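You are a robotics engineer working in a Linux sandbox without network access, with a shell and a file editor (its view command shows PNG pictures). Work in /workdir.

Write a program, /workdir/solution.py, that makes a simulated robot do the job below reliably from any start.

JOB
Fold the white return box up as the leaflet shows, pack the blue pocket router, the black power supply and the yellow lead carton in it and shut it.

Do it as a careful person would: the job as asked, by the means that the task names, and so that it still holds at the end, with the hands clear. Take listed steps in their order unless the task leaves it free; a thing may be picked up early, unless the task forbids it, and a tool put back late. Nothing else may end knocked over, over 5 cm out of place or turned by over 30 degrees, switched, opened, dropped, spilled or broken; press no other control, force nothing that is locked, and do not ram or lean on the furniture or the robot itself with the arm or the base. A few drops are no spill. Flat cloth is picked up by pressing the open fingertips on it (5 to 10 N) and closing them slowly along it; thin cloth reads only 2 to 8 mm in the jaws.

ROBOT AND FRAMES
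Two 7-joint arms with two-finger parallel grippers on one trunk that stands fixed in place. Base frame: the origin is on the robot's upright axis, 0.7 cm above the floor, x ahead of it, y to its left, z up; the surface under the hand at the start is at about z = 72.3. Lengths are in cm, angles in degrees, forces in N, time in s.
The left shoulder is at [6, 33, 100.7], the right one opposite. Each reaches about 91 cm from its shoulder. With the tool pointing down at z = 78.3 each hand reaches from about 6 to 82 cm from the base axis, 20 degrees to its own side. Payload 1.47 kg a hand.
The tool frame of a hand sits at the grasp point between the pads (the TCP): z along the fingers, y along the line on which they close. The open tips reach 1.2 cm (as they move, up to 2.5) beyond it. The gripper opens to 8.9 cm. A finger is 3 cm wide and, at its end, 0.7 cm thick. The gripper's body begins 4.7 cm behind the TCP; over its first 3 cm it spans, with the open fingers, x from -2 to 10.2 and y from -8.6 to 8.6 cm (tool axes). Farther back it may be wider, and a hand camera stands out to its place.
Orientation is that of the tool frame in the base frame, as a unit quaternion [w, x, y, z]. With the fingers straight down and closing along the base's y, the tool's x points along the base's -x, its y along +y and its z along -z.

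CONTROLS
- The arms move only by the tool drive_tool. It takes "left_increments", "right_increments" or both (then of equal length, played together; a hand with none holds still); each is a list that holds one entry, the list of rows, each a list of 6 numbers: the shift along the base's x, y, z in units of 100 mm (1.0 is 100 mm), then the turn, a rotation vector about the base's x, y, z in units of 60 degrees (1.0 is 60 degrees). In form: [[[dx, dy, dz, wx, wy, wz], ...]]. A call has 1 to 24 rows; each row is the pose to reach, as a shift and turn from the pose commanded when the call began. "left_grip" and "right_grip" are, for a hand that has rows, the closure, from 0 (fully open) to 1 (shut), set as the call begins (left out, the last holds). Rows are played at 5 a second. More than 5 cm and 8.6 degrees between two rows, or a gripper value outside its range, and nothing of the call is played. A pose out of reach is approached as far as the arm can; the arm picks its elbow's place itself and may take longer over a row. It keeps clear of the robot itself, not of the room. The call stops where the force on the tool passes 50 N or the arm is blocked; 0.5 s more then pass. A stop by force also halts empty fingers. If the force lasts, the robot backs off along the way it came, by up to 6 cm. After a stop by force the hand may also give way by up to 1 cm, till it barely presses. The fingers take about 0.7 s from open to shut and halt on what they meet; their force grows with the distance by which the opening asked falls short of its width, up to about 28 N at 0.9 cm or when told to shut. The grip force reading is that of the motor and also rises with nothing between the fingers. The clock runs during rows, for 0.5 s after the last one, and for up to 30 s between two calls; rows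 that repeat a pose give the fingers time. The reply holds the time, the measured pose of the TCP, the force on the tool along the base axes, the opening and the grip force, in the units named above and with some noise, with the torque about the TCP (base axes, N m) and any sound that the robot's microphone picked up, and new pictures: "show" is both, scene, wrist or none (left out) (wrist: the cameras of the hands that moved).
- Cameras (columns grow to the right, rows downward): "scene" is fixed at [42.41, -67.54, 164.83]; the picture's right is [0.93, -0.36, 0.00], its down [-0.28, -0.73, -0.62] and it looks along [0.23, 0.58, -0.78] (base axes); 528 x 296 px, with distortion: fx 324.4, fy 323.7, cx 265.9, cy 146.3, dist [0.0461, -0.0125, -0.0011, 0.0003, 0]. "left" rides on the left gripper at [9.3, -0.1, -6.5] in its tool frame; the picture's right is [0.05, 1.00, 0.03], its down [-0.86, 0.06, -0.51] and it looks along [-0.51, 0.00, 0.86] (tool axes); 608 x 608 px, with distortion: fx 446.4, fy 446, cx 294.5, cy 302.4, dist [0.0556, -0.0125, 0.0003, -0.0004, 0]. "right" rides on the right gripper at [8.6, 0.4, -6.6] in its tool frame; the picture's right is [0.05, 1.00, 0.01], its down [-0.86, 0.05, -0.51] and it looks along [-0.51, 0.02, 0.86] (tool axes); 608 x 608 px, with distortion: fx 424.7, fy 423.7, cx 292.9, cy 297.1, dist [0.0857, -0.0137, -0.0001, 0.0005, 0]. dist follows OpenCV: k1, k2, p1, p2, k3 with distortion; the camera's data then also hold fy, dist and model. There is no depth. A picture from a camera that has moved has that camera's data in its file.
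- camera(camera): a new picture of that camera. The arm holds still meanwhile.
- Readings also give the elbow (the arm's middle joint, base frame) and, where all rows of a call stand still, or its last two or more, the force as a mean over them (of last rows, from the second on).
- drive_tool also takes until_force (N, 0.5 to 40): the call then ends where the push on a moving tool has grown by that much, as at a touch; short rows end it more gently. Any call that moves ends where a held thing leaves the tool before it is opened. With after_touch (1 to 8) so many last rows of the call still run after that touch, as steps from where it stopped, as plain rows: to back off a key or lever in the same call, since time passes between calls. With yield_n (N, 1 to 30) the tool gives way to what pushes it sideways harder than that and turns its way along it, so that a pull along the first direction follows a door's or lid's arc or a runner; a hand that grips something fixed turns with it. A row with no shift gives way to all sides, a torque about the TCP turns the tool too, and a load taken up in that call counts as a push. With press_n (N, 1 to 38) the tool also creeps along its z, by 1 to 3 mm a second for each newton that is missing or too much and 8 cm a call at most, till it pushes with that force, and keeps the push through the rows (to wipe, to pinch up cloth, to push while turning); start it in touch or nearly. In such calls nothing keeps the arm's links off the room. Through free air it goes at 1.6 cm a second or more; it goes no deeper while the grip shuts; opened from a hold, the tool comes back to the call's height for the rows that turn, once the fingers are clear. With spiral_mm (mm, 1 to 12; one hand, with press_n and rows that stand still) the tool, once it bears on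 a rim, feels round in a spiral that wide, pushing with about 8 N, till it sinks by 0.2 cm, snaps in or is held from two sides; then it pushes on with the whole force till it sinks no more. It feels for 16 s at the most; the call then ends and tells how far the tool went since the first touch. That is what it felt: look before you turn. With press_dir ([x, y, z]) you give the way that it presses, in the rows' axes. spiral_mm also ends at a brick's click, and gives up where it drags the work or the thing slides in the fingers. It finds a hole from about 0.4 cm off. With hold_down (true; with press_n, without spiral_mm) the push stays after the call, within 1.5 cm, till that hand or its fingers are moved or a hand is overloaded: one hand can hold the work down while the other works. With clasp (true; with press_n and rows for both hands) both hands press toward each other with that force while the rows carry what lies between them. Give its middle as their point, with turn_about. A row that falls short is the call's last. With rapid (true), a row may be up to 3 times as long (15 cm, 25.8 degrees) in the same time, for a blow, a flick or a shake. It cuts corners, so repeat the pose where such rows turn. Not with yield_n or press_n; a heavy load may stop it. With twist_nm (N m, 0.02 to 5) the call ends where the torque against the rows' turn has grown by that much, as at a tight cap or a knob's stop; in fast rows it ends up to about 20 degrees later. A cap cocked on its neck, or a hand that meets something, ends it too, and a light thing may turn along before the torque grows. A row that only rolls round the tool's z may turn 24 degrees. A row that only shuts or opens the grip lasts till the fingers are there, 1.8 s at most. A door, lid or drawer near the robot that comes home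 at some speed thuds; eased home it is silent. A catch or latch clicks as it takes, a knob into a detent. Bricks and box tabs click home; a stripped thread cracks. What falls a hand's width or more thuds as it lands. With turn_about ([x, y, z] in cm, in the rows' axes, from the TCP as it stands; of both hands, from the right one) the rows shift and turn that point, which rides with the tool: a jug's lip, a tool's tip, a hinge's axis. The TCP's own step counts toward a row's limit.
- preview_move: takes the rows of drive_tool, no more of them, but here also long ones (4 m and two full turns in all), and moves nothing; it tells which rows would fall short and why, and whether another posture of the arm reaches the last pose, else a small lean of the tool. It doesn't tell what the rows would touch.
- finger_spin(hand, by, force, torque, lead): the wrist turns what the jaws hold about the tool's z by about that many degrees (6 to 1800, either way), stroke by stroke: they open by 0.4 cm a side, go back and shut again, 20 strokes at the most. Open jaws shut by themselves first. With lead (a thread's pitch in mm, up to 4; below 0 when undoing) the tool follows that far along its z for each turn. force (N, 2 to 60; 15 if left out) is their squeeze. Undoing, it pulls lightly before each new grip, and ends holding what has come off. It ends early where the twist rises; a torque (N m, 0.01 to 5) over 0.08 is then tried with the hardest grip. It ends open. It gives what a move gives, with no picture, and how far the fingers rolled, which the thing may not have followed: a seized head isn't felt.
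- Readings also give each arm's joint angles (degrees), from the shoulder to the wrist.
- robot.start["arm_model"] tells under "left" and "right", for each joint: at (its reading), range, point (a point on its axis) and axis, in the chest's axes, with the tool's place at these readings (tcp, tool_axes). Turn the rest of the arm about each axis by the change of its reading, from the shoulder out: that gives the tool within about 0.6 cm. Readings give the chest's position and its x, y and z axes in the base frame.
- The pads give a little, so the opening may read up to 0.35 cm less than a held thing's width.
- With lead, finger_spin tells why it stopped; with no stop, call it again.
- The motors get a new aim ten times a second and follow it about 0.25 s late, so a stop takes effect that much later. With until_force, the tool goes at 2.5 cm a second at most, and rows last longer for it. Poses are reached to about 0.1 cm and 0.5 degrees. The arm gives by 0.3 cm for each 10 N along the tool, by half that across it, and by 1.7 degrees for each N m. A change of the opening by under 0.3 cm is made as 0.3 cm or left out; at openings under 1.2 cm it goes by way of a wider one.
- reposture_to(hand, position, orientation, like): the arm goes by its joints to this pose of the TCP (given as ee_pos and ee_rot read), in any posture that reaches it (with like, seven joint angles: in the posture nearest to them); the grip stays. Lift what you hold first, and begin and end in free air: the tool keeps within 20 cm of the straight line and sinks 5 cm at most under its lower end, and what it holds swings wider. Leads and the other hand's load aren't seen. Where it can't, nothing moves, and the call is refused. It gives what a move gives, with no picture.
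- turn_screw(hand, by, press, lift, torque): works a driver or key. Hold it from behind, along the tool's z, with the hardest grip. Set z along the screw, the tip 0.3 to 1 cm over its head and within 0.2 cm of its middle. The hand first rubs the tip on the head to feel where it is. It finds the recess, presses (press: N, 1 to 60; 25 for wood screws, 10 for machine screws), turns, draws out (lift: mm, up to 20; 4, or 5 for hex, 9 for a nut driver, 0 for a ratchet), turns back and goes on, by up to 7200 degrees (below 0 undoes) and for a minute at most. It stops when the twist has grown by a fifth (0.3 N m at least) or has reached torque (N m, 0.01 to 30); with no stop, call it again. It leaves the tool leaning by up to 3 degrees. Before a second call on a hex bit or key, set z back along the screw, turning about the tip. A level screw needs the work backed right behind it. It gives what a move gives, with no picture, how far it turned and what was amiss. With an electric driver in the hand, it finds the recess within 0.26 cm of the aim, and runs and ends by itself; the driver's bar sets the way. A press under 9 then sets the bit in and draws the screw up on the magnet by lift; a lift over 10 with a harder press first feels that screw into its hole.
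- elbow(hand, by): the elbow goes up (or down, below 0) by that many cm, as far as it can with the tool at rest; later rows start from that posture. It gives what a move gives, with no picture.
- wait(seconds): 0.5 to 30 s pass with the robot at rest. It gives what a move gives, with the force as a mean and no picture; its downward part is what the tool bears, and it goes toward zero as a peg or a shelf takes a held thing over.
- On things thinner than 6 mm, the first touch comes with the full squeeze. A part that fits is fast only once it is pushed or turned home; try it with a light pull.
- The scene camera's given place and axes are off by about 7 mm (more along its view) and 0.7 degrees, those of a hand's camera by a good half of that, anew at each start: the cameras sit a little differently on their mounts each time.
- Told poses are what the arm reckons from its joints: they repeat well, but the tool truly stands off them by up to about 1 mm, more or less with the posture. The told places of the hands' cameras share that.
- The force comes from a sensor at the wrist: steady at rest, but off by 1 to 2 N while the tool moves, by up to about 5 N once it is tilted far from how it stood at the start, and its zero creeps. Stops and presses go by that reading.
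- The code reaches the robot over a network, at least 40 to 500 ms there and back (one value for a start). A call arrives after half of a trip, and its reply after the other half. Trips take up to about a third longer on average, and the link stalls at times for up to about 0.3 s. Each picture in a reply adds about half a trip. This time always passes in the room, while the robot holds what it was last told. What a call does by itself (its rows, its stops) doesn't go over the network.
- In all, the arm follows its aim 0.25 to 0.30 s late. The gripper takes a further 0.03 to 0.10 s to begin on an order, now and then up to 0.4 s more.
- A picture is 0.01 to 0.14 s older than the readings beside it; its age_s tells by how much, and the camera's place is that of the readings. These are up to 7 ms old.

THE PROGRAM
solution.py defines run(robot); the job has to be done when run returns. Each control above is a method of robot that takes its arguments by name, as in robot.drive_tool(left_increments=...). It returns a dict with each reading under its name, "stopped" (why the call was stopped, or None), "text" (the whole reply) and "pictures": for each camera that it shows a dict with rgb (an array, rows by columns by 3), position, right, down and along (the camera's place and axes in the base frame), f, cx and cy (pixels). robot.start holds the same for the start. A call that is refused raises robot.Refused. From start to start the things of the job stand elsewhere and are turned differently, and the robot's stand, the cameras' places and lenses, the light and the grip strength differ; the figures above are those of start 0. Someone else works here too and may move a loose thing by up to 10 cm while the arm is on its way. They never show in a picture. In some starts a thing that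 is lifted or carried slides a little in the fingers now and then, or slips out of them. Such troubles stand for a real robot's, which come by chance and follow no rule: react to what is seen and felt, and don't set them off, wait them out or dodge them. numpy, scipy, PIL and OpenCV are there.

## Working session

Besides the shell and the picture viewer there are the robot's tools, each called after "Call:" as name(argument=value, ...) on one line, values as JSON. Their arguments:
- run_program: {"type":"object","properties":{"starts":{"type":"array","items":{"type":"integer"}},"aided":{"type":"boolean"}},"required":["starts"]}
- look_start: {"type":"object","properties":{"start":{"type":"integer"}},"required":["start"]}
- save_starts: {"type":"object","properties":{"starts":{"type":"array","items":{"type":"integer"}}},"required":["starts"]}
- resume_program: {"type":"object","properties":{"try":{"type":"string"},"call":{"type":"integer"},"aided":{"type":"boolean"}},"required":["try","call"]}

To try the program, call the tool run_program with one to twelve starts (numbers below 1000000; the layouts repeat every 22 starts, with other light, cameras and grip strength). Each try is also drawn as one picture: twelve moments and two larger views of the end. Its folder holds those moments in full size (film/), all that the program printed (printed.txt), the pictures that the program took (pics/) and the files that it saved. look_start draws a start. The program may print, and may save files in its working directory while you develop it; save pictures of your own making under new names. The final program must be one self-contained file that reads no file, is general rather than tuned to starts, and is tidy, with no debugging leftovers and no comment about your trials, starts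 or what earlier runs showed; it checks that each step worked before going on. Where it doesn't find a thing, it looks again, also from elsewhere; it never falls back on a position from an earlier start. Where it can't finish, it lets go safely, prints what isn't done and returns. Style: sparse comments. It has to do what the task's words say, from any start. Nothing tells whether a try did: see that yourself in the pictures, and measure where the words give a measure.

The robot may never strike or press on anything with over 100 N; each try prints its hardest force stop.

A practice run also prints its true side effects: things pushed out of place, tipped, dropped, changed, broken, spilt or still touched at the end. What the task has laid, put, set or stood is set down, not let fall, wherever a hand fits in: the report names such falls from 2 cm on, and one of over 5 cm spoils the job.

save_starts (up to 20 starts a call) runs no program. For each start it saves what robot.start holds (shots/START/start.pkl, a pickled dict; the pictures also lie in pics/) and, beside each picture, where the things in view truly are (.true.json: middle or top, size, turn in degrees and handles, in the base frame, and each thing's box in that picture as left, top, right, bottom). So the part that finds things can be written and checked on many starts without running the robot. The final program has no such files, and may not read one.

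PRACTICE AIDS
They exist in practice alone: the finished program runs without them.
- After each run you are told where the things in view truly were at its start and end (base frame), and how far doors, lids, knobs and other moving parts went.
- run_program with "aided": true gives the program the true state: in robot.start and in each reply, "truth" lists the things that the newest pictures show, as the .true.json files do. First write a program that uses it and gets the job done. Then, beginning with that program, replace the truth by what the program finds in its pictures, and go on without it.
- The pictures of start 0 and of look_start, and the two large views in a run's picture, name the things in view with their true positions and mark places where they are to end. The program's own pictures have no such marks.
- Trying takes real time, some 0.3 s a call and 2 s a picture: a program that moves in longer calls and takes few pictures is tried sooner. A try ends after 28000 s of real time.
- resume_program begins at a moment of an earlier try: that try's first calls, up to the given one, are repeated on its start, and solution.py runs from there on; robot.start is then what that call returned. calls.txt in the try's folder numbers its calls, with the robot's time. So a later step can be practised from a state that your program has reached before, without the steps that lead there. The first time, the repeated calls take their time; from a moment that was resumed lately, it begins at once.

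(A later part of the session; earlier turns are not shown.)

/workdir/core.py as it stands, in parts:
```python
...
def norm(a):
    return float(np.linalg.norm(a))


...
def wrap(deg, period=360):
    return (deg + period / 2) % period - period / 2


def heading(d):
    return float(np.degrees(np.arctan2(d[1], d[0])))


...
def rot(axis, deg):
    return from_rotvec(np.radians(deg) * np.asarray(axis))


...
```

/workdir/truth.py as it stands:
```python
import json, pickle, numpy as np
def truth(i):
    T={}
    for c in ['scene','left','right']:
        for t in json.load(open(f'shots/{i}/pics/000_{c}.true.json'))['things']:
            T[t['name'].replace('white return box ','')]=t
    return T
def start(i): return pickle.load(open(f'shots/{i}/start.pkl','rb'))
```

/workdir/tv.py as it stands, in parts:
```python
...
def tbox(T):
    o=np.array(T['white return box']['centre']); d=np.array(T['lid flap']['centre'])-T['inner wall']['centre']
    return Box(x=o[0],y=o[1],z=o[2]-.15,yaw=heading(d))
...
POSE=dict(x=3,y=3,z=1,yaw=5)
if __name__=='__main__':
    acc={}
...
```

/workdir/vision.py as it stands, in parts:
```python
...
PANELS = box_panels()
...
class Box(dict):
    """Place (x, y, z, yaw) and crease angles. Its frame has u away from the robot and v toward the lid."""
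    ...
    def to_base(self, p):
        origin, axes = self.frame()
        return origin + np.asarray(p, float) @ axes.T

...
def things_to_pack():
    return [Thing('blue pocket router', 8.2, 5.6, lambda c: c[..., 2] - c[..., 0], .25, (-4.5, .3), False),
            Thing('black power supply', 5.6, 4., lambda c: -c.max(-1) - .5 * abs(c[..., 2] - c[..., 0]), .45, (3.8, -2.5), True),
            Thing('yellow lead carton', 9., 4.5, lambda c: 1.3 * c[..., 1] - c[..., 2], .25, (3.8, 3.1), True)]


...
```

```bash
cd /workdir && for r in 022 023 024 040 041; do d=$(ls -d runs/$r* | head -1); echo "== $d"; sed -n '/^def run(robot)/,$p' $d/solution.py; done; cat exp.py; cat runs/025*/log.txt runs/026*/log.txt| cut -c1-200
```

```text
== runs/022_start7
def run(robot):
    w=Work(robot,Frame([54.9,-10.8,72.78],.7)); F,B=w.Fh,w.Bh
    front2(w,F)
== runs/023_start7
def run(robot):
    w=Work(robot,Frame([54.9,-10.8,72.78],.7)); F,B=w.Fh,w.Bh
    def parts(cam):
        T=tr(w.look('',cam))
        for n in ('front wall','wall top','inner wall','left front ear'):
            if n in T: log(n,*[(k,(np.array(T[n][k])-w.o)@w.A) for k in ('centre','pivot','handles') if k in T[n]])
    parts(B)
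    R=ori(-90,90,4); pt=V(1.5,0,TIP)
    for v,z in ((-6.2,2.0),(-6.4,2.2),(-6.7,2.3),(-7,2.3),(-7.3,2.2),(-7.3,1.6),(-7.3,1)):
        w.go(F,((0,v,z),R,pt,(0,-8,0)),rest=2,step=.3); w.st(F); w.look('',F)
    parts(B)
    w.go(F,((0,-3,2),R),((0,-4,10),R)); w.look('free',F)
== runs/024_start7
def run(robot):
    w=Work(robot,Frame([54.9,-10.8,72.78],.7)); F,B=w.Fh,w.Bh
    R=ori(-90,90,2); pt=V(1.5,0,TIP)
    w.go(F,roll(90,152,3.6,R,pt,0,4),roll(90,154,4.25,R,pt,0,4),rest=2,step=.3); w.st(F); w.look('',F)
    for v,z,fz in ((-5.6,.9,1),(-5.9,.9,3),(-6.2,.9,4),(-6.5,.9,5),(-6.8,.9,5),(-7.1,.9,5),(-7.3,.9,3),(-7.4,.9,-3)):
        w.go(F,((0,v,z),R,pt,(0,-10,fz)),rest=2,step=.3); w.st(F); w.look('',F)
    w.go(F,((0,-3,2),R),((0,-4,10),R)); w.look('free',F); w.look('',B)
== runs/040_start7
def run(robot):
    w=Work(robot,Frame([54.6,-10.1,72.78],0)); F,B=w.Fh,w.Bh
    q=w.pose(F,(3,18,.27),ori(-90,-90,20),(1.5,0,TIP))
    for f in ((0,0,-32),(13,0,-32),(-13,0,-32)): log(f,push(w.b,F,q,f)[0]-q[0])
    w.set(true_frame(w.look())); guard(w,F); shut(w,28)
== runs/041_start3
def run(robot):
    w=Work(robot,true_frame(robot.start)); F,B=w.Fh,w.Bh
    w.rep(B,(0,22,22),ori(90,90,5)); w.rep(F,(0,-8,22),ori(-90))
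    for lean,f in ((0,4),(0,10),(20,10)):
        R=ori(-90,-90,lean); pt=(1.5,0,TIP)
        w.hold(F,0,0,f,lean,3); w.st(F)
        for u in (-1,-2):
            w.go(F,((u,0,.27),R,pt,(-.35*f,0,-f)),step=.5,rest=2); w.st(F)
        w.up(F,2); w.set(true_frame(w.look()))
    R1,R2=ori(-90),ori(90); pt=(0,0,TIP)
    for f in (5,10):
        w.go2([((0,-10,3),R1),((0,-10,.3),R1),((0,-10,.27),R1,pt,(0,0,-f))],[((0,25,3),R2),((0,25,.3),R2),((0,25,.27),R2,pt,(0,0,-f))],step=1,rest=2,grip=1)
        for a in (-4,-8):
            Q=rot(Z,a); c=V(0,7.5,.27)
            w.go2([(c-17.5*Q@Y,Q@R1,pt,(-.35*f,0,-f))],[(c+17.5*Q@Y,Q@R2,pt,(.35*f,0,-f))],step=.5,rest=2); w.st(F); w.st(B)
        w.up(F,3); w.up(B,3); w.set(true_frame(w.look()))
def run(robot):
    H=Hands(robot); T0=tr(robot.start); D=[(c,robot.start['pictures'][c],H.pose(c) if c!='scene' else None,{h:H.pose(h) for h in SIDE},8.9) for c in ('left','right','scene')]
    def snap(cams=('left','right')):
        for c in cams:
            r=robot.camera(camera=c); T0.update(tr(r)); D.append((c,r['pictures'][c],H.pose(c) if c!='scene' else None,{h:H.pose(h) for h in SIDE},0))
    for h,s in SIDE.items():
        H.elbow_up(h,(vec(55,38*s,113),down(90*s,-90*s,12))); log(H.last[h+'_joint angles'],H.last['t'])
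    H.move({h:[H.aim[h]] for h in SIDE},grip=1,rest=3); snap(('left','right','scene'))
    c=np.array(T0['back wall']['pivot']); c[0]=min(c[0],56)
    H.move({h:[(c+vec(0,18*s,20),down(90*s))] for h,s in SIDE.items()},rest=1); snap()
    H.move({h:[(c+vec(6,14*s,22),down(10*s))] for h,s in SIDE.items()},rest=1); snap()
    log([H.last[h+'_joint angles'] for h in SIDE])
    pickle.dump((D,T0),open('survey.pkl','wb'))
    # how a touch and a far pose are reported
    h='left'; H.move({h:[(c+vec(0,14*s,22),down(90*s))] for h,s in SIDE.items()})
    p=np.array(T0['back wall']['pivot'])+[0,4,0]; H.move({h:[(p+5*Z,down(90))]})
    r=robot.drive_tool(left_increments=[[[0,0,-.03*k,0,0,0] for k in range(1,14)]],until_force=3); log({k:v for k,v in r.items() if k not in('truth','pictures','text') and not k.startswith(('right','chest'))})
B [0.3  3.74 0.99] [-1.27  0.85 34.24] 0.0 t 198.8
B [0.31 3.73 1.  ] [-1.82 -7.   34.91] 0.0 t 200.3
 [-0.06 -4.41  0.89] [-0.96  5.69  5.69] 0.0 t 203.4
==  {'front wall': 89, 'inner wall': 61, 'left back ear': 84, 'left front ear': 90, 'left side': 90, 'right back ear': 84, 'right front ear': 90, 'right side': 90, 'wall top': 97} (array([0.  , 0.  , 
[-1.78 -7.57 35.03] [-0.08 -4.48  0.92] [-0.08 19.22  0.18] 0.0 t 206.2
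==  {'inner wall': 64, 'wall top': 96} (array([0.  , 0.  , 0.12]), 1.0, 0)
[-1.59 -8.13 34.89] [-0.11 -4.69  1.16] [ 1.28 19.95 -1.77] 0.0 t 208.3
==  {'inner wall': 67, 'wall top': 93} (array([-0.  , -0.1 ,  0.12]), 1.0, 0)
[-1.25 -8.81 34.57] [-0.13 -4.99  1.34] [ 0.27 19.83 -1.54] 0.0 t 210.3
==  {'inner wall': 77, 'wall top': 86} (array([-0.  , -0.1 ,  0.12]), 1.0, 0)
[-1.16 -9.17 34.59] [-0.14 -5.33  1.4 ] [ 2.01 18.99 -3.76] 0.0 t 212.6
==  {'inner wall': 90, 'wall top': 78} (array([-0.  , -0.1 ,  0.12]), 1.0, 0)
[-1.   -9.57 34.4 ] [-0.14 -5.64  1.43] [ 1.53 18.93 -4.59] 0.0 t 214.8
==  {'inner wall': 100, 'wall top': 72} (array([-0.  , -0.2 ,  0.12]), 1.0, 0)
[ -0.84 -10.37  34.04] [-0.18 -6.21  1.47] [ 0.81 15.18 -4.49] 0.0 t 217.0
==  {'front wall': 90, 'inner wall': 108, 'wall top': 72} (array([-0.  , -0.2 ,  0.12]), 1.0, 0)
[ -0.84 -10.64  34.08] [-0.18 -6.23  1.48] [ 2.74 18.85 -6.69] 0.0 t 219.0
==  {} (array([-0.  , -0.3 ,  0.12]), 1.0, 0)
[ -0.25 -11.27  33.51] [-0.19 -6.26  1.46] [-3.35 18.28  3.46] 0.0 t 221.3
==  {'inner wall': 107, 'wall top': 73} (array([-0.  , -0.3 ,  0.12]), 1.0, 0)
== free {'inner wall': 102, 'wall top': 77} (array([-0.  , -0.3 ,  0.12]), 1.0, 0)
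==  {} (array([-0.  , -0.3 ,  0.12]), 1.0, 0)
  ! {'t': '227.3', 'heard': 'click, click'}
 [-0.03 -7.8   5.09] [-0.77 -0.96  7.18] 0.0 t 227.3
==  {'front wall': 90, 'inner wall': 98, 'left back ear': 84, 'left front ear': 90, 'left side': 90, 'right back ear': 84, 'right front ear': 90, 'right side': 90, 'wall top': 81} (array([0.  , 0.1 , 
 [-0.02 -7.71  5.01] [-0.96 -0.14 19.13] 0.0 t 229.9
==  {'inner wall': 92, 'wall top': 87} (array([0.  , 0.1 , 0.12]), 1.0, 0)
 [-0.02 -7.74  4.97] [-1.75  0.05 27.98] 0.0 t 232.3
==  {'inner wall': 88, 'wall top': 91} (array([0.  , 0.1 , 0.12]), 1.0, 0)
 [-0.   -7.7   4.96] [-0.58  0.27 36.39] 0.0 t 234.7
==  {'inner wall': 87, 'wall top': 92} (array([0.  , 0.1 , 0.12]), 1.0, 0)
== free {} (array([0.  , 0.1 , 0.12]), 1.0, 0)
==  {} (array([0.  , 0.1 , 0.12]), 1.0, 0)
==  {} (array([-0.38,  1.3 ,  0.12]), 1.0, 0)
[54.5  -9.8  72.78] [[ 1.   -0.01  0.  ]
 [ 0.01  1.    0.  ]
 [ 0.    0.    1.  ]]
  ! {'stopped': 'stopped in row 11 (left hand): the arm was blocked (hand on something outside); the commanded pose is now the ', 't': '257.4'}
edge [14.65 23.46  0.05] [ 7.08  4.49 36.41] 0.0 t 257.4
30 [12.7  21.8   1.28] [-0.06 -0.37 -0.41] 0.0 t 260.5
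90 [ 9.88 21.94  3.  ] [-0.   -0.04 -0.47] 0.0 t 265.3
top [ 6.82 22.02  0.31] [-0.05  0.46  1.96] 0.0 t 268.4
== pressed {'right lid wing': 1} (array([-0.4 , -0.19,  0.22]), 2.0, 0)
== wing {} (array([-0.4 , -0.19,  0.22]), 2.0, 0)
edge [-13.36  21.8    0.32] [-2.78 -0.12  4.79] 0.0 t 277.9
30 [-12.73  21.83   2.12] [ 0.06  0.15 -0.43] 0.0 t 281.0
90 [-10.14  21.93   3.38] [-0.1  -0.11 -0.31] 0.0 t 286.5
top [-7.35 22.06  0.37] [ 0.07 -0.23 -0.11] 0.0 t 289.7
== pressed {} (array([-0.3 , -0.3 ,  0.22]), 2.0, 0)
== wing {} (array([-0.3 , -0.3 ,  0.22]), 2.0, 0)
==  {} (array([-0.3 , -0.3 ,  0.22]), 2.0, 0)
edge [-0.09 32.97 -0.01] [-0.85  6.7   3.38] 0.0 t 298.9
30 [-0.25 32.42  1.69] [-0.67  6.48 -1.08] 0.0 t 302.0
90 [-0.16 29.47  3.13] [ 0.05 -0.01 -0.34] 0.0 t 306.7
top [-0.31 26.67  0.28] [ 0.59 -0.13  0.68] 0.0 t 309.8
== pressed {} (array([ 0.27, -1.01,  0.18]), 2.0, 0)
== flap {} (array([ 0.27, -1.01,  0.18]), 2.0, 0)
[ 54.5  -11.1   72.82] [[ 1.   -0.04  0.  ]
 [ 0.04  1.    0.  ]
 [ 0.    0.    1.  ]]
```

View /workdir/start0/pics/000_scene.png

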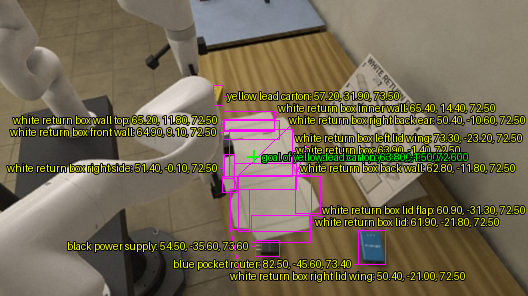

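```bash
cd /workdir && cat > /tmp/a.py <<'E'
exec(open('tv.py').read().split("if __name__")[0])
import cv2
ims=[]
for i in range(22):
    T=truth(i)
    if i==0: print([k for k in T if 'pivot' not in T[k]]); print({k:v for k,v in T['blue pocket router'].items()})
    im=np.full((300,440,3),255,'u1'); P=lambda p:np.int32(np.stack([220-3*np.array(p)[...,1],330-3*np.array(p)[...,0]],-1))
    o=np.array(T['white return box']['centre']); 
    k=[n for n in ('lid flap','lid','back wall') if n in T][0]
    b=Box(x=o[0],y=o[1],z=o[2],yaw=heading(np.array(T[k]['centre'])-o))
    for p in PANELS.values(): cv2.polylines(im,[P(b.to_base(p[3]))],True,(120,120,120))
    out=''
    for n,t in T.items():
        if 'pivot' in t or n=='white return box': continue
        c=np.array(t['centre']); s=t['size']; R=rot(Z,t['yaw'])
        col={'blue':(255,0,0),'blac':(0,0,0),'yell':(0,200,220)}.get(n[:4],(0,0,255))
        cv2.polylines(im,[P(c+np.array([(a*s[0],b_*s[1],0) for a,b_ in ((.5,.5),(.5,-.5),(-.5,-.5),(-.5,.5))])@R.T)],True,col,2)
        d=c[:2]-[6,33*np.sign(c[1])]
        if norm(d)>69 and col!=(0,0,255): out+=f" {n[:5]} d={norm(d):.0f} ang={wrap(t['yaw']+90*(s[1]>s[0])-heading(d),180):.0f}"
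    for s in (1,-1): cv2.circle(im,tuple(P([6,33*s])),216,(0,180,0))
    cv2.putText(im,str(i),(5,20),0,.7,(0,0,0),2); cv2.rectangle(im,(0,0),(439,299),(0,0,0)); ims.append(im[:250])
    if out: print(i,out)
ims+=[ims[0]*0]*2
cv2.imwrite('v/a.png',np.vstack([np.hstack(ims[i:i+4]) for i in range(0,24,4)]))
E
PYTHONPATH=. python3 /tmp/a.py
```

```text
Traceback (most recent call last):
  File "/tmp/a.py", line 1, in <module>
    exec(open('tv.py').read().split("if __name__")[0])
    ~~~~^^^^^^^^^^^^^^^^^^^^^^^^^^^^^^^^^^^^^^^^^^^^^^
  File "<string>", line 2, in <module>
  File "<string>", line 2, in <module>
ModuleNotFoundError: No module named 'cv2'
```

View /workdir/v/a.png

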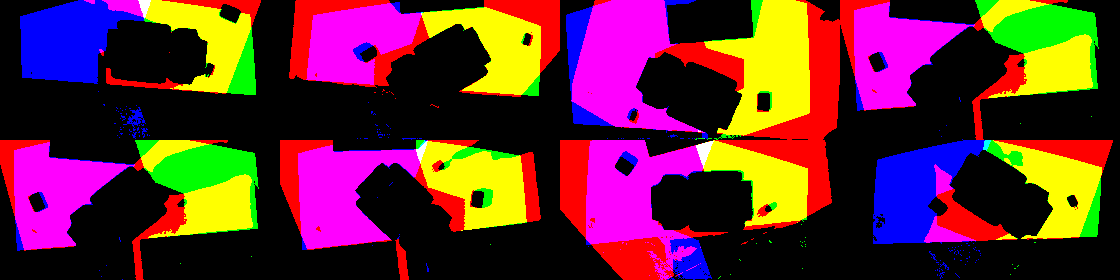

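```bash
cd /workdir && cp /tmp/a.py lay.py && python3 lay.py
```

```text
['white return box', 'blue pocket router', 'inside', 'black power supply', 'yellow lead carton']
{'name': 'blue pocket router', 'centre': [82.5, -45.6, 73.4], 'size': [6.0, 8.7, 2.1], 'yaw': 157.0, 'tilt': 0, 'foot_top_z': [72.3, 74.4], 'box': [59, 453, 133, 512]}Traceback (most recent call last):
  File "/workdir/lay.py", line 15, in <module>
    c=np.array(t['centre']); s=t['size']; R=rot(Z,t['yaw'])
               ~^^^^^^^^^^
KeyError: 'centre'
```

View /workdir/v/a.png

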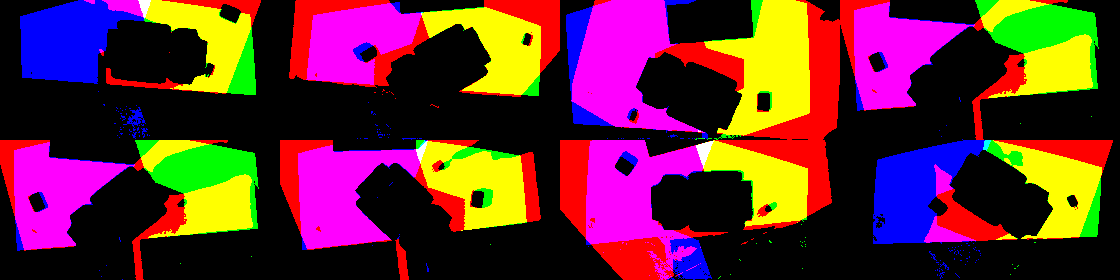

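```bash
cd /workdir && sed -i "s/if 'pivot' in t or n=='white return box': continue/if 'pivot' in t or n in('white return box','inside'): continue/; s/print({k:v for k,v in T\['blue pocket router'\].items()})/print(T['inside'])/" lay.py && python3 lay.py
```

```text
['white return box', 'blue pocket router', 'inside', 'black power supply', 'yellow lead carton']
{'name': 'white return box inside', 'top': [63.8, -1.5, 72.6], 'size': [17.6, 12.6], 'yaw': 174.0}
0  blue  d=78 ang=76
5  blue  d=70 ang=46
12  yello d=76 ang=-64
16  black d=73 ang=-73
19  yello d=72 ang=-44
20  blue  d=70 ang=52 yello d=78 ang=-54
```

View /workdir/v/a.png

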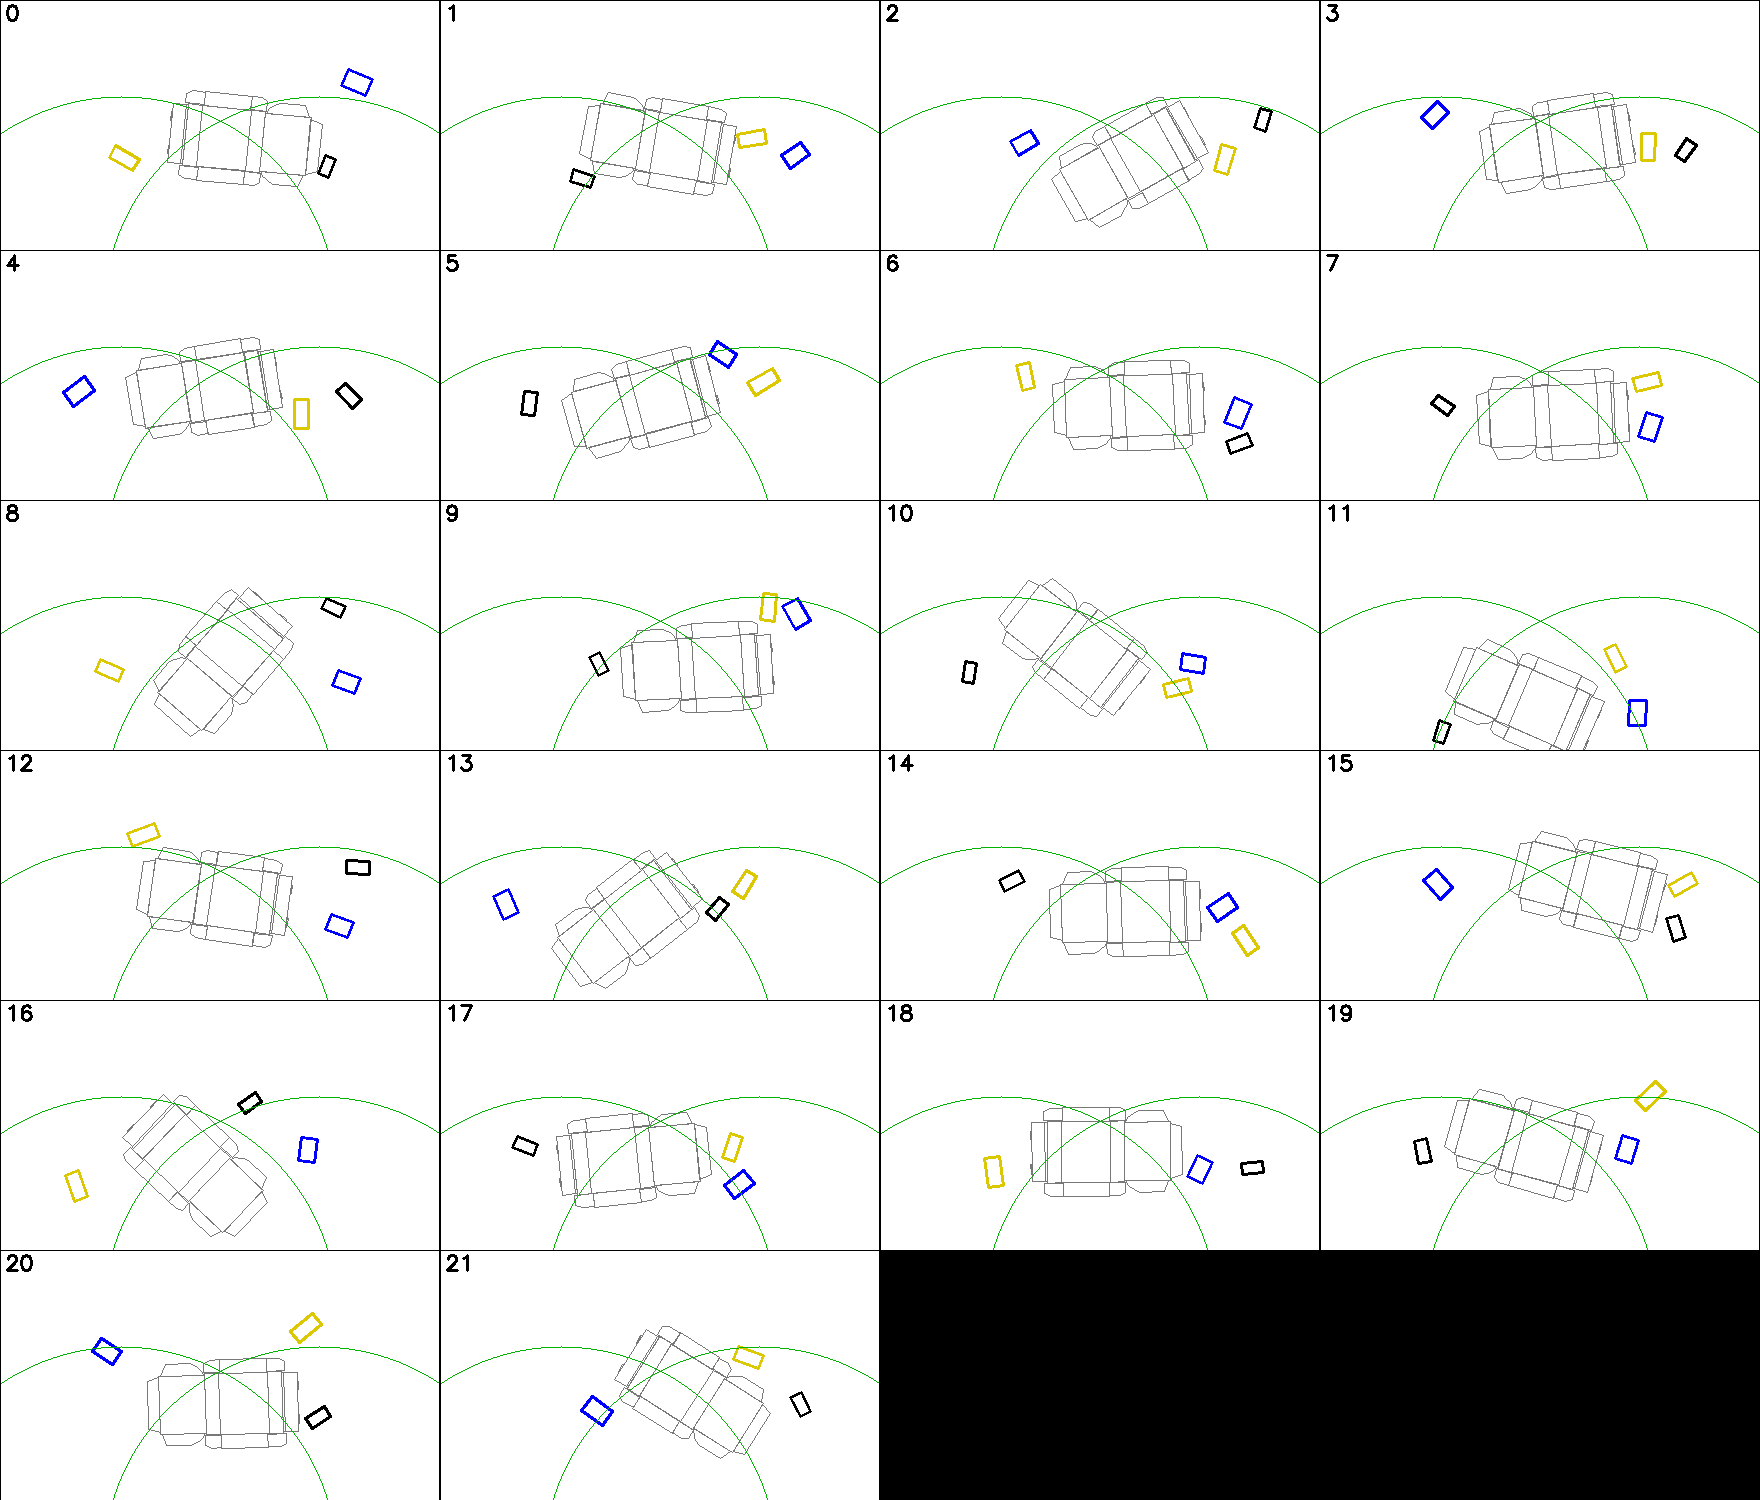

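```bash
cd /workdir && python3 -c "
import cv2,numpy as np
I=[cv2.imread(f'shots/{i}/pics/000_scene.png') for i in (12,16,20,21,19,5)]
cv2.imwrite('v/a.png',np.vstack([np.hstack(I[:3]),np.hstack(I[3:])]))"; ls runs/021_start7/pics | grep png | tr '\n' ' '
```

```text
000_left.png 000_right.png 000_scene.png 018_right.png 020_scene.png 031_right.png 033_scene.png 034_scene.png 039_right.png 041_scene.png 046_right.png 048_scene.png 057_left.png 059_scene.png 064_left.png 066_scene.png 071_scene.png 077_right.png 082_right.png 084_right.png 086_right.png 088_right.png 091_right.png 093_right.png 095_right.png 097_right.png 099_right.png 
```

View /workdir/v/a.png

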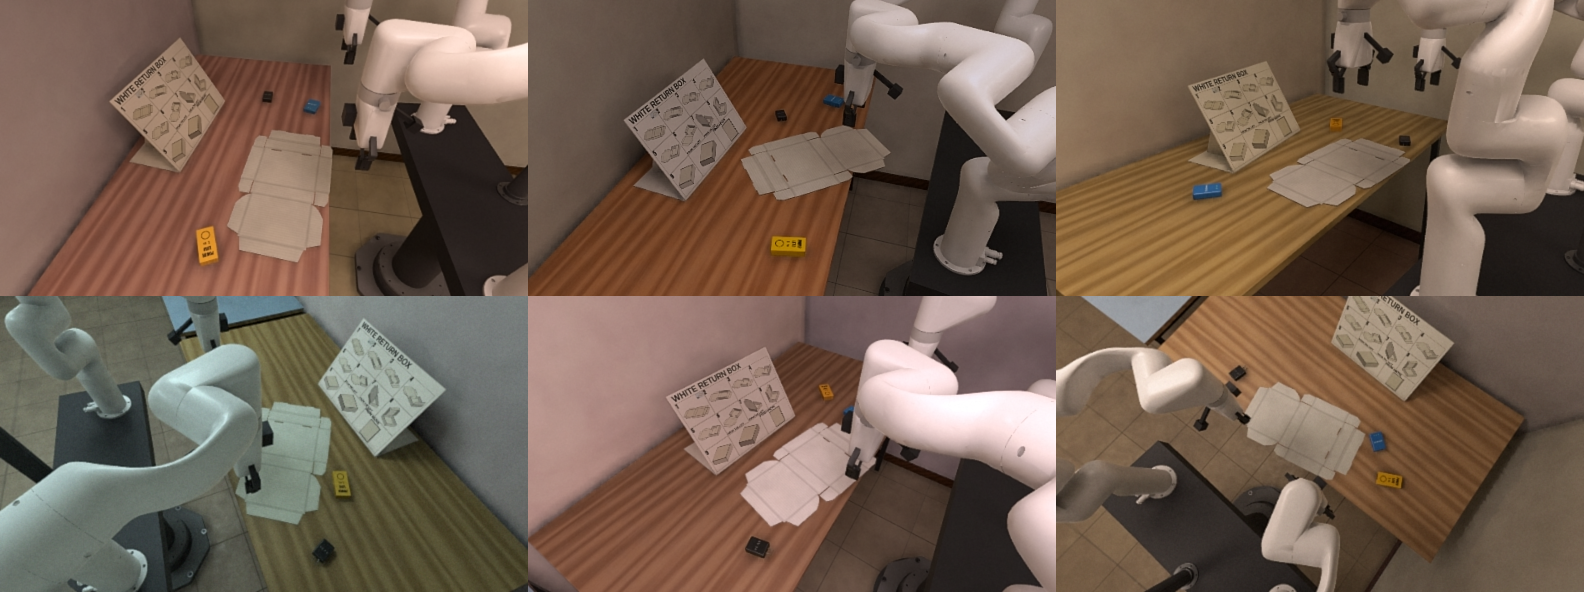

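```bash
cd /workdir && ls runs/026_start7/pics runs/039_start7/pics runs/040_start7/pics | grep -v json | tr '\n' ' '; python3 -c "
import cv2,numpy as np,glob
F=['021_start7/pics/077_right','021_start7/pics/099_right','021_start7/pics/064_left']
I=[cv2.imread(f'runs/{f}.png') for f in F]
cv2.imwrite('v/a.png',np.hstack(I))"
```

```text
runs/026_start7/pics: 129_right.png 131_right.png 134_right.png 136_right.png 138_right.png 139_left.png 146_scene.png 154_left.png 156_scene.png 164_left.png 166_scene.png 167_scene.png 175_left.png 177_scene.png  runs/039_start7/pics: 149_scene.png 155_left.png 159_left.png 165_scene.png 168_left.png 170_left.png 172_left.png 174_scene.png 176_scene.png 181_scene.png 183_scene.png 188_scene.png 189_left.png 193_scene.png 194_left.png 200_left.png 206_left.png 208_scene.png 214_scene.png 215_left.png 221_left.png 227_left.png 229_scene.png 235_scene.png 236_left.png 241_left.png 243_scene.png 248_scene.png 253_scene.png  runs/040_start7/pics: 261_scene.png 262_scene.png 268_scene.png 270_scene.png 272_scene.png 274_scene.png 276_scene.png 278_scene.png 280_scene.png 282_scene.png 284_scene.png 286_scene.png 288_scene.png 290_scene.png 292_scene.png 294_scene.png 296_scene.png 300_scene.png 303_scene.png 
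```

View /workdir/v/a.png

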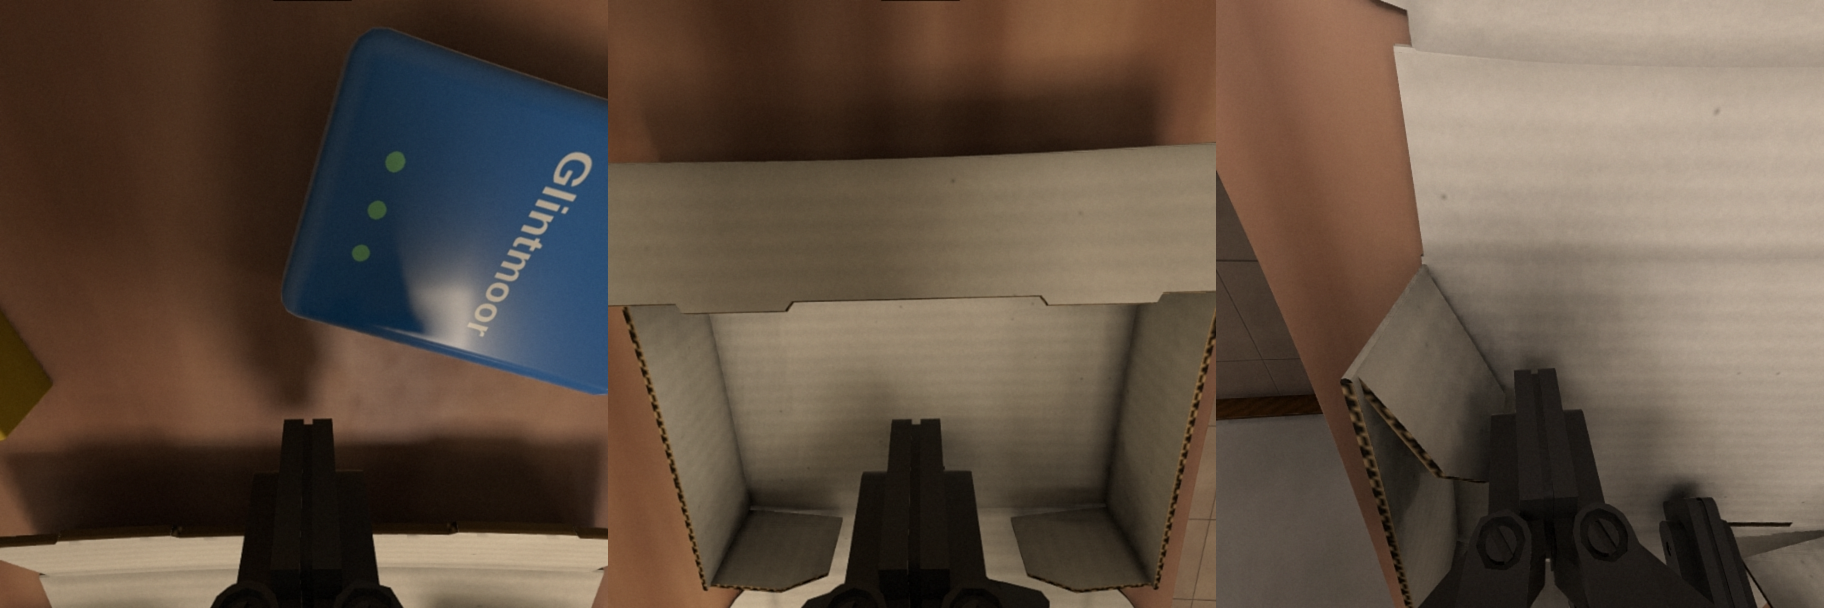

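```bash
cd /workdir && tail -1 runs/042_start0/log.txt; head -3 runs/040_start7/log.txt; python3 -c "
from truth import start
s=start(0); print(s['arm_model']['left']['range'], list(s))"; grep -rhoi ".\{80\}out of reach.\{120\}" runs/*/*.txt | head -3; grep -rhoi ".\{60\}short.\{100\}" runs/*/*.txt | head -3; sed -n '1,75p' runs/039_start7/log.txt | sed "s/'//g; s/array//g; s/  */ /g" | cut -c1-150
```

```text
{'stopped': "stopped in row 11 (left hand): the force on the tool changed by as much as was asked; the commanded pose now lies on the row's line, as far along as the tool got", 't': 31.2, 'left_ee_pos': [63.12, -5.62, 74.96], 'left_ee_rot': [0.001, 0.709, 0.705, 0.002], 'left_contact_force': [-0.2, 0.0, 0.7], 'left_wrist_torque': [0.04, -0.03, -0.01], 'left_gripper_width': 0.0, 'left_gripper_force': 22.2, 'left_joint angles': [33.1, 60.1, 1.9, 61.2, -2.1, 58.6, 124.8], 'left_elbow': [29.42, 17.61, 110.79], "left joints allow a turn about the tool's z of": [320.0, -60.0], 'stopped in row 11 (left hand)': "the force on the tool changed by as much as was asked; the commanded pose now lies on the row's line, as far along as the tool got"}
(0, 0, -32) [-0.86 -0.36 -2.46]
(13, 0, -32) [-0.04 -0.55 -2.08]
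(-13, 0, -32) [-1.69 -0.17 -2.84]
[[-175.0, 175.0], [-116.0, 118.0], [-175.0, 175.0], [-3.0, 181.0], [-175.0, 175.0], [-95.0, 178.0], [-175.0, 175.0]] ['stopped', 'text', 't', 'left_ee_pos', 'left_ee_rot', 'left_contact_force', 'left_wrist_torque', 'left_gripper_width', 'left_gripper_force', 'left_joint angles', 'left_elbow', 'right_ee_pos', 'right_ee_rot', 'right_contact_force', 'right_wrist_torque', 'right_gripper_width', 'right_gripper_force', 'right_joint angles', 'right_elbow', 'chest position', 'chest axes', 'pictures', 'arm_model']
.6, 21.2, -30.3, 104.5, -1.5]\nright_elbow: [33.02, -36.49, 112.81]\nright hand out of reach, approached as far as the arm can: row 12 (row 12: the arm is stretched; short by 1.9 cm and 0.0 degrees)\nright joints
 21.2, -30.3, 104.5, -1.5], 'right_elbow': [33.02, -36.49, 112.81], 'right hand out of reach, approached as far as the arm can': 'row 12 (row 12: the arm is stretched; short by 1.9 cm and 0.0 degrees)', "right jo
t: row 2 (row 2: joint 1 at its end (1 is at the shoulder); short by 31.6 cm and 0.0 degrees; no clear posture reaches the last pose from here)', 'right hand would f
: 'row 2 (row 2: joint 1 at its end (1 is at the shoulder); short by 31.6 cm and 0.0 degrees; no clear posture reaches the last pose from here)', 'truth': [{'name': 
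s far as the arm can: row 12 (row 12: the arm is stretched; short by 1.9 cm and 0.0 degrees)\nright joints allow a turn about the tool's z of: [180.0, -170.0]\nchest
 down [-0.01 32.62 0.02] [-2.75 1.1 7.47]
 in [ 0.04 32.06 0.01] [-0.92 6.52 6.64]
 edge [ 0.04 32.06 0.02] [0.31 6.22 9.11]
[ 0.06 -12.55 31.98] [ 0.01 32.57 2.68] [ 0.13 18.47 9.04] 0.0 t 262.9
== lift {front wall: 89, left back ear: 84, left side: 90, lid flap: 43, right back ear: 84, right side: 90, wall top: 92} (([0. , 0. , 0.22]), 1.0, 0
== preset {lid flap: 20} (([0. , 0. , 0.22]), 1.0, 0)
== {} (([0. , 0. , 0.12]), 1.0, 0)
under [-0.02 33.25 0.2 ] [ 0.03 2.8 -0.06] 0.0 t 281.1
 [-0.01 32.24 1.95] [-0.1 0.17 -0.78] 0.0 t 283.4
== (8, 30, 0.6, 3) {back wall: 3, inner wall: 87, lid: 3, lid flap: 23} (([0. , 0. , 0.12]), 1.0, 0)
 [-0.1 28.12 8.35] [-0.1 0.78 -0.89] 0.0 t 286.4
== (30, 33, 3, 2) {back wall: 15, lid: 14, lid flap: 24} (([0. , 0. , 0.12]), 1.0, 0)
 [-0.12 21.45 15.76] [-0.24 0.96 -0.37] 0.0 t 289.2
== 58 {back wall: 43, left back ear: 86, lid flap: 21} (([0. , 0. , 0.12]), 1.0, 0)
 [-0.09 6.48 17.51] [-0.15 0.6 -0.17] 0.0 t 292.6
== 90 {back wall: 88, left back ear: 90, lid: 15, lid flap: 20} (([0. , 0. , 0.12]), 1.0, 0)
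== rest {back wall: 33, left back ear: 84, lid: 4} (([0. , 0. , 0.12]), 1.0, 0)
== above {right back ear: 85} (([0. , 0. , 0.12]), 1.0, 0)
== rocked {back wall: 30} (([0.02, 1.1 , 4.22]), 1.0, 30)
== {lid: 1} (([-0.09, 0.8 , 3.52]), 1.0, 24)
== {} (([-0.09, 0.7 , 3.52]), 1.0, 24)
[ 54.31 -10. 72.78] 0.5758175932449774
== {left back ear: 84} (([0.11, 1.1 , 4.32]), 1.0, 30)
== {} (([0.11, 1.1 , 4.32]), 1.0, 30)
[54.4 -9.9 72.78] 0.5729386976834832
 down [14.3 21.99 0. ] [-1.59 0.86 3.86]
 in [13.68 22.06 -0. ] [4.95 0.81 3.96]
 edge [13.66 22.06 -0.01] [5.79 1.01 9.05]
[-13.21 -0.11 31.6 ] [13.33 22.04 2.06] [18.34 -0.1 5.19] 0.0 t 338.1
== lift {right lid wing: 33} (([0. , 1. , 4.32]), 1.0, 30)
90 [10.34 22.06 3.47] [ 4.03 -0.39 3.8 ] 0.0 t 345.5
top [ 7.11 22.07 0.66] [ 1.15 -0.15 5.4 ] 0.0 t 348.6
== pressed {right lid wing: 172} (([0. , 1. , 4.32]), 1.0, 30)
== wing {right lid wing: 94} (([0. , 1. , 4.32]), 1.0, 30)
== {back wall: 29} (([0. , 1. , 4.22]), 1.0, 29)
== {} (([0. , 1. , 4.22]), 1.0, 29)
[54.4 -9.9 72.78] 0.5729386976834832
 down [-14.33 22.03 0.02] [-1.77 2.69 7.68]
 in [-13.75 22. 0.02] [-9.25 1.51 9.39]
 edge [-13.75 21.99 0.02] [-8.1 0.24 10.14]
 ! {stopped: stopped in row 13 (right hand): the arm was blocked; the commanded pose is now the measured one, t: 377.1}
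[12.12 -0.46 32.46] [-13.33 21.99 2.16] [-16.91 -0.51 5. ] 0.0 t 377.1
== lift {left lid wing: 12, right back ear: 84} (([0.1 , 0.9 , 4.12]), 0.0, 29)
90 [-10.44 21.92 3.49] [-4.47 -0.91 1.47] 0.0 t 385.6
top [-7.08 21.95 0.88] [ 1.32 -0.96 4.32] 0.0 t 388.7
== pressed {left lid wing: 168} (([0.1 , 0.9 , 4.12]), 0.0, 29)
== wing {left lid wing: 90} (([0.1 , 0.9 , 4.12]), 0.0, 29)
== {} (([0.1 , 0.9 , 4.22]), 0.0, 29)
== {} (([0.1 , 0.9 , 4.22]), 0.0, 29)
[ 54.5 -10. 72.78] -0.2864765102770832
90 [-0.16 29.72 3.15] [-1.2 3.37 -1.3 ] 0.0 t 409.0
top [-0.16 27.96 2.57] [-1.08 2.86 2.32] 0.0 t 411.1
== pressed {lid flap: 128} (([-0. , 1. , 4.22]), 0.0, 29)
== flap {lid flap: 68} (([-0. , 1. , 4.22]), 0.0, 29)
== free {back wall: 27, lid: 2} (([ 0. , -0.1 , 0.12]), 0.0, 0)
== back {} (([ 0.1 , -0.1 , 0.12]), 0.0, 0)
[ 54.6 -10.1 72.78] [[1. 0. 0.]
 [0. 1. 0.]
 [0. 0. 1.]]
```

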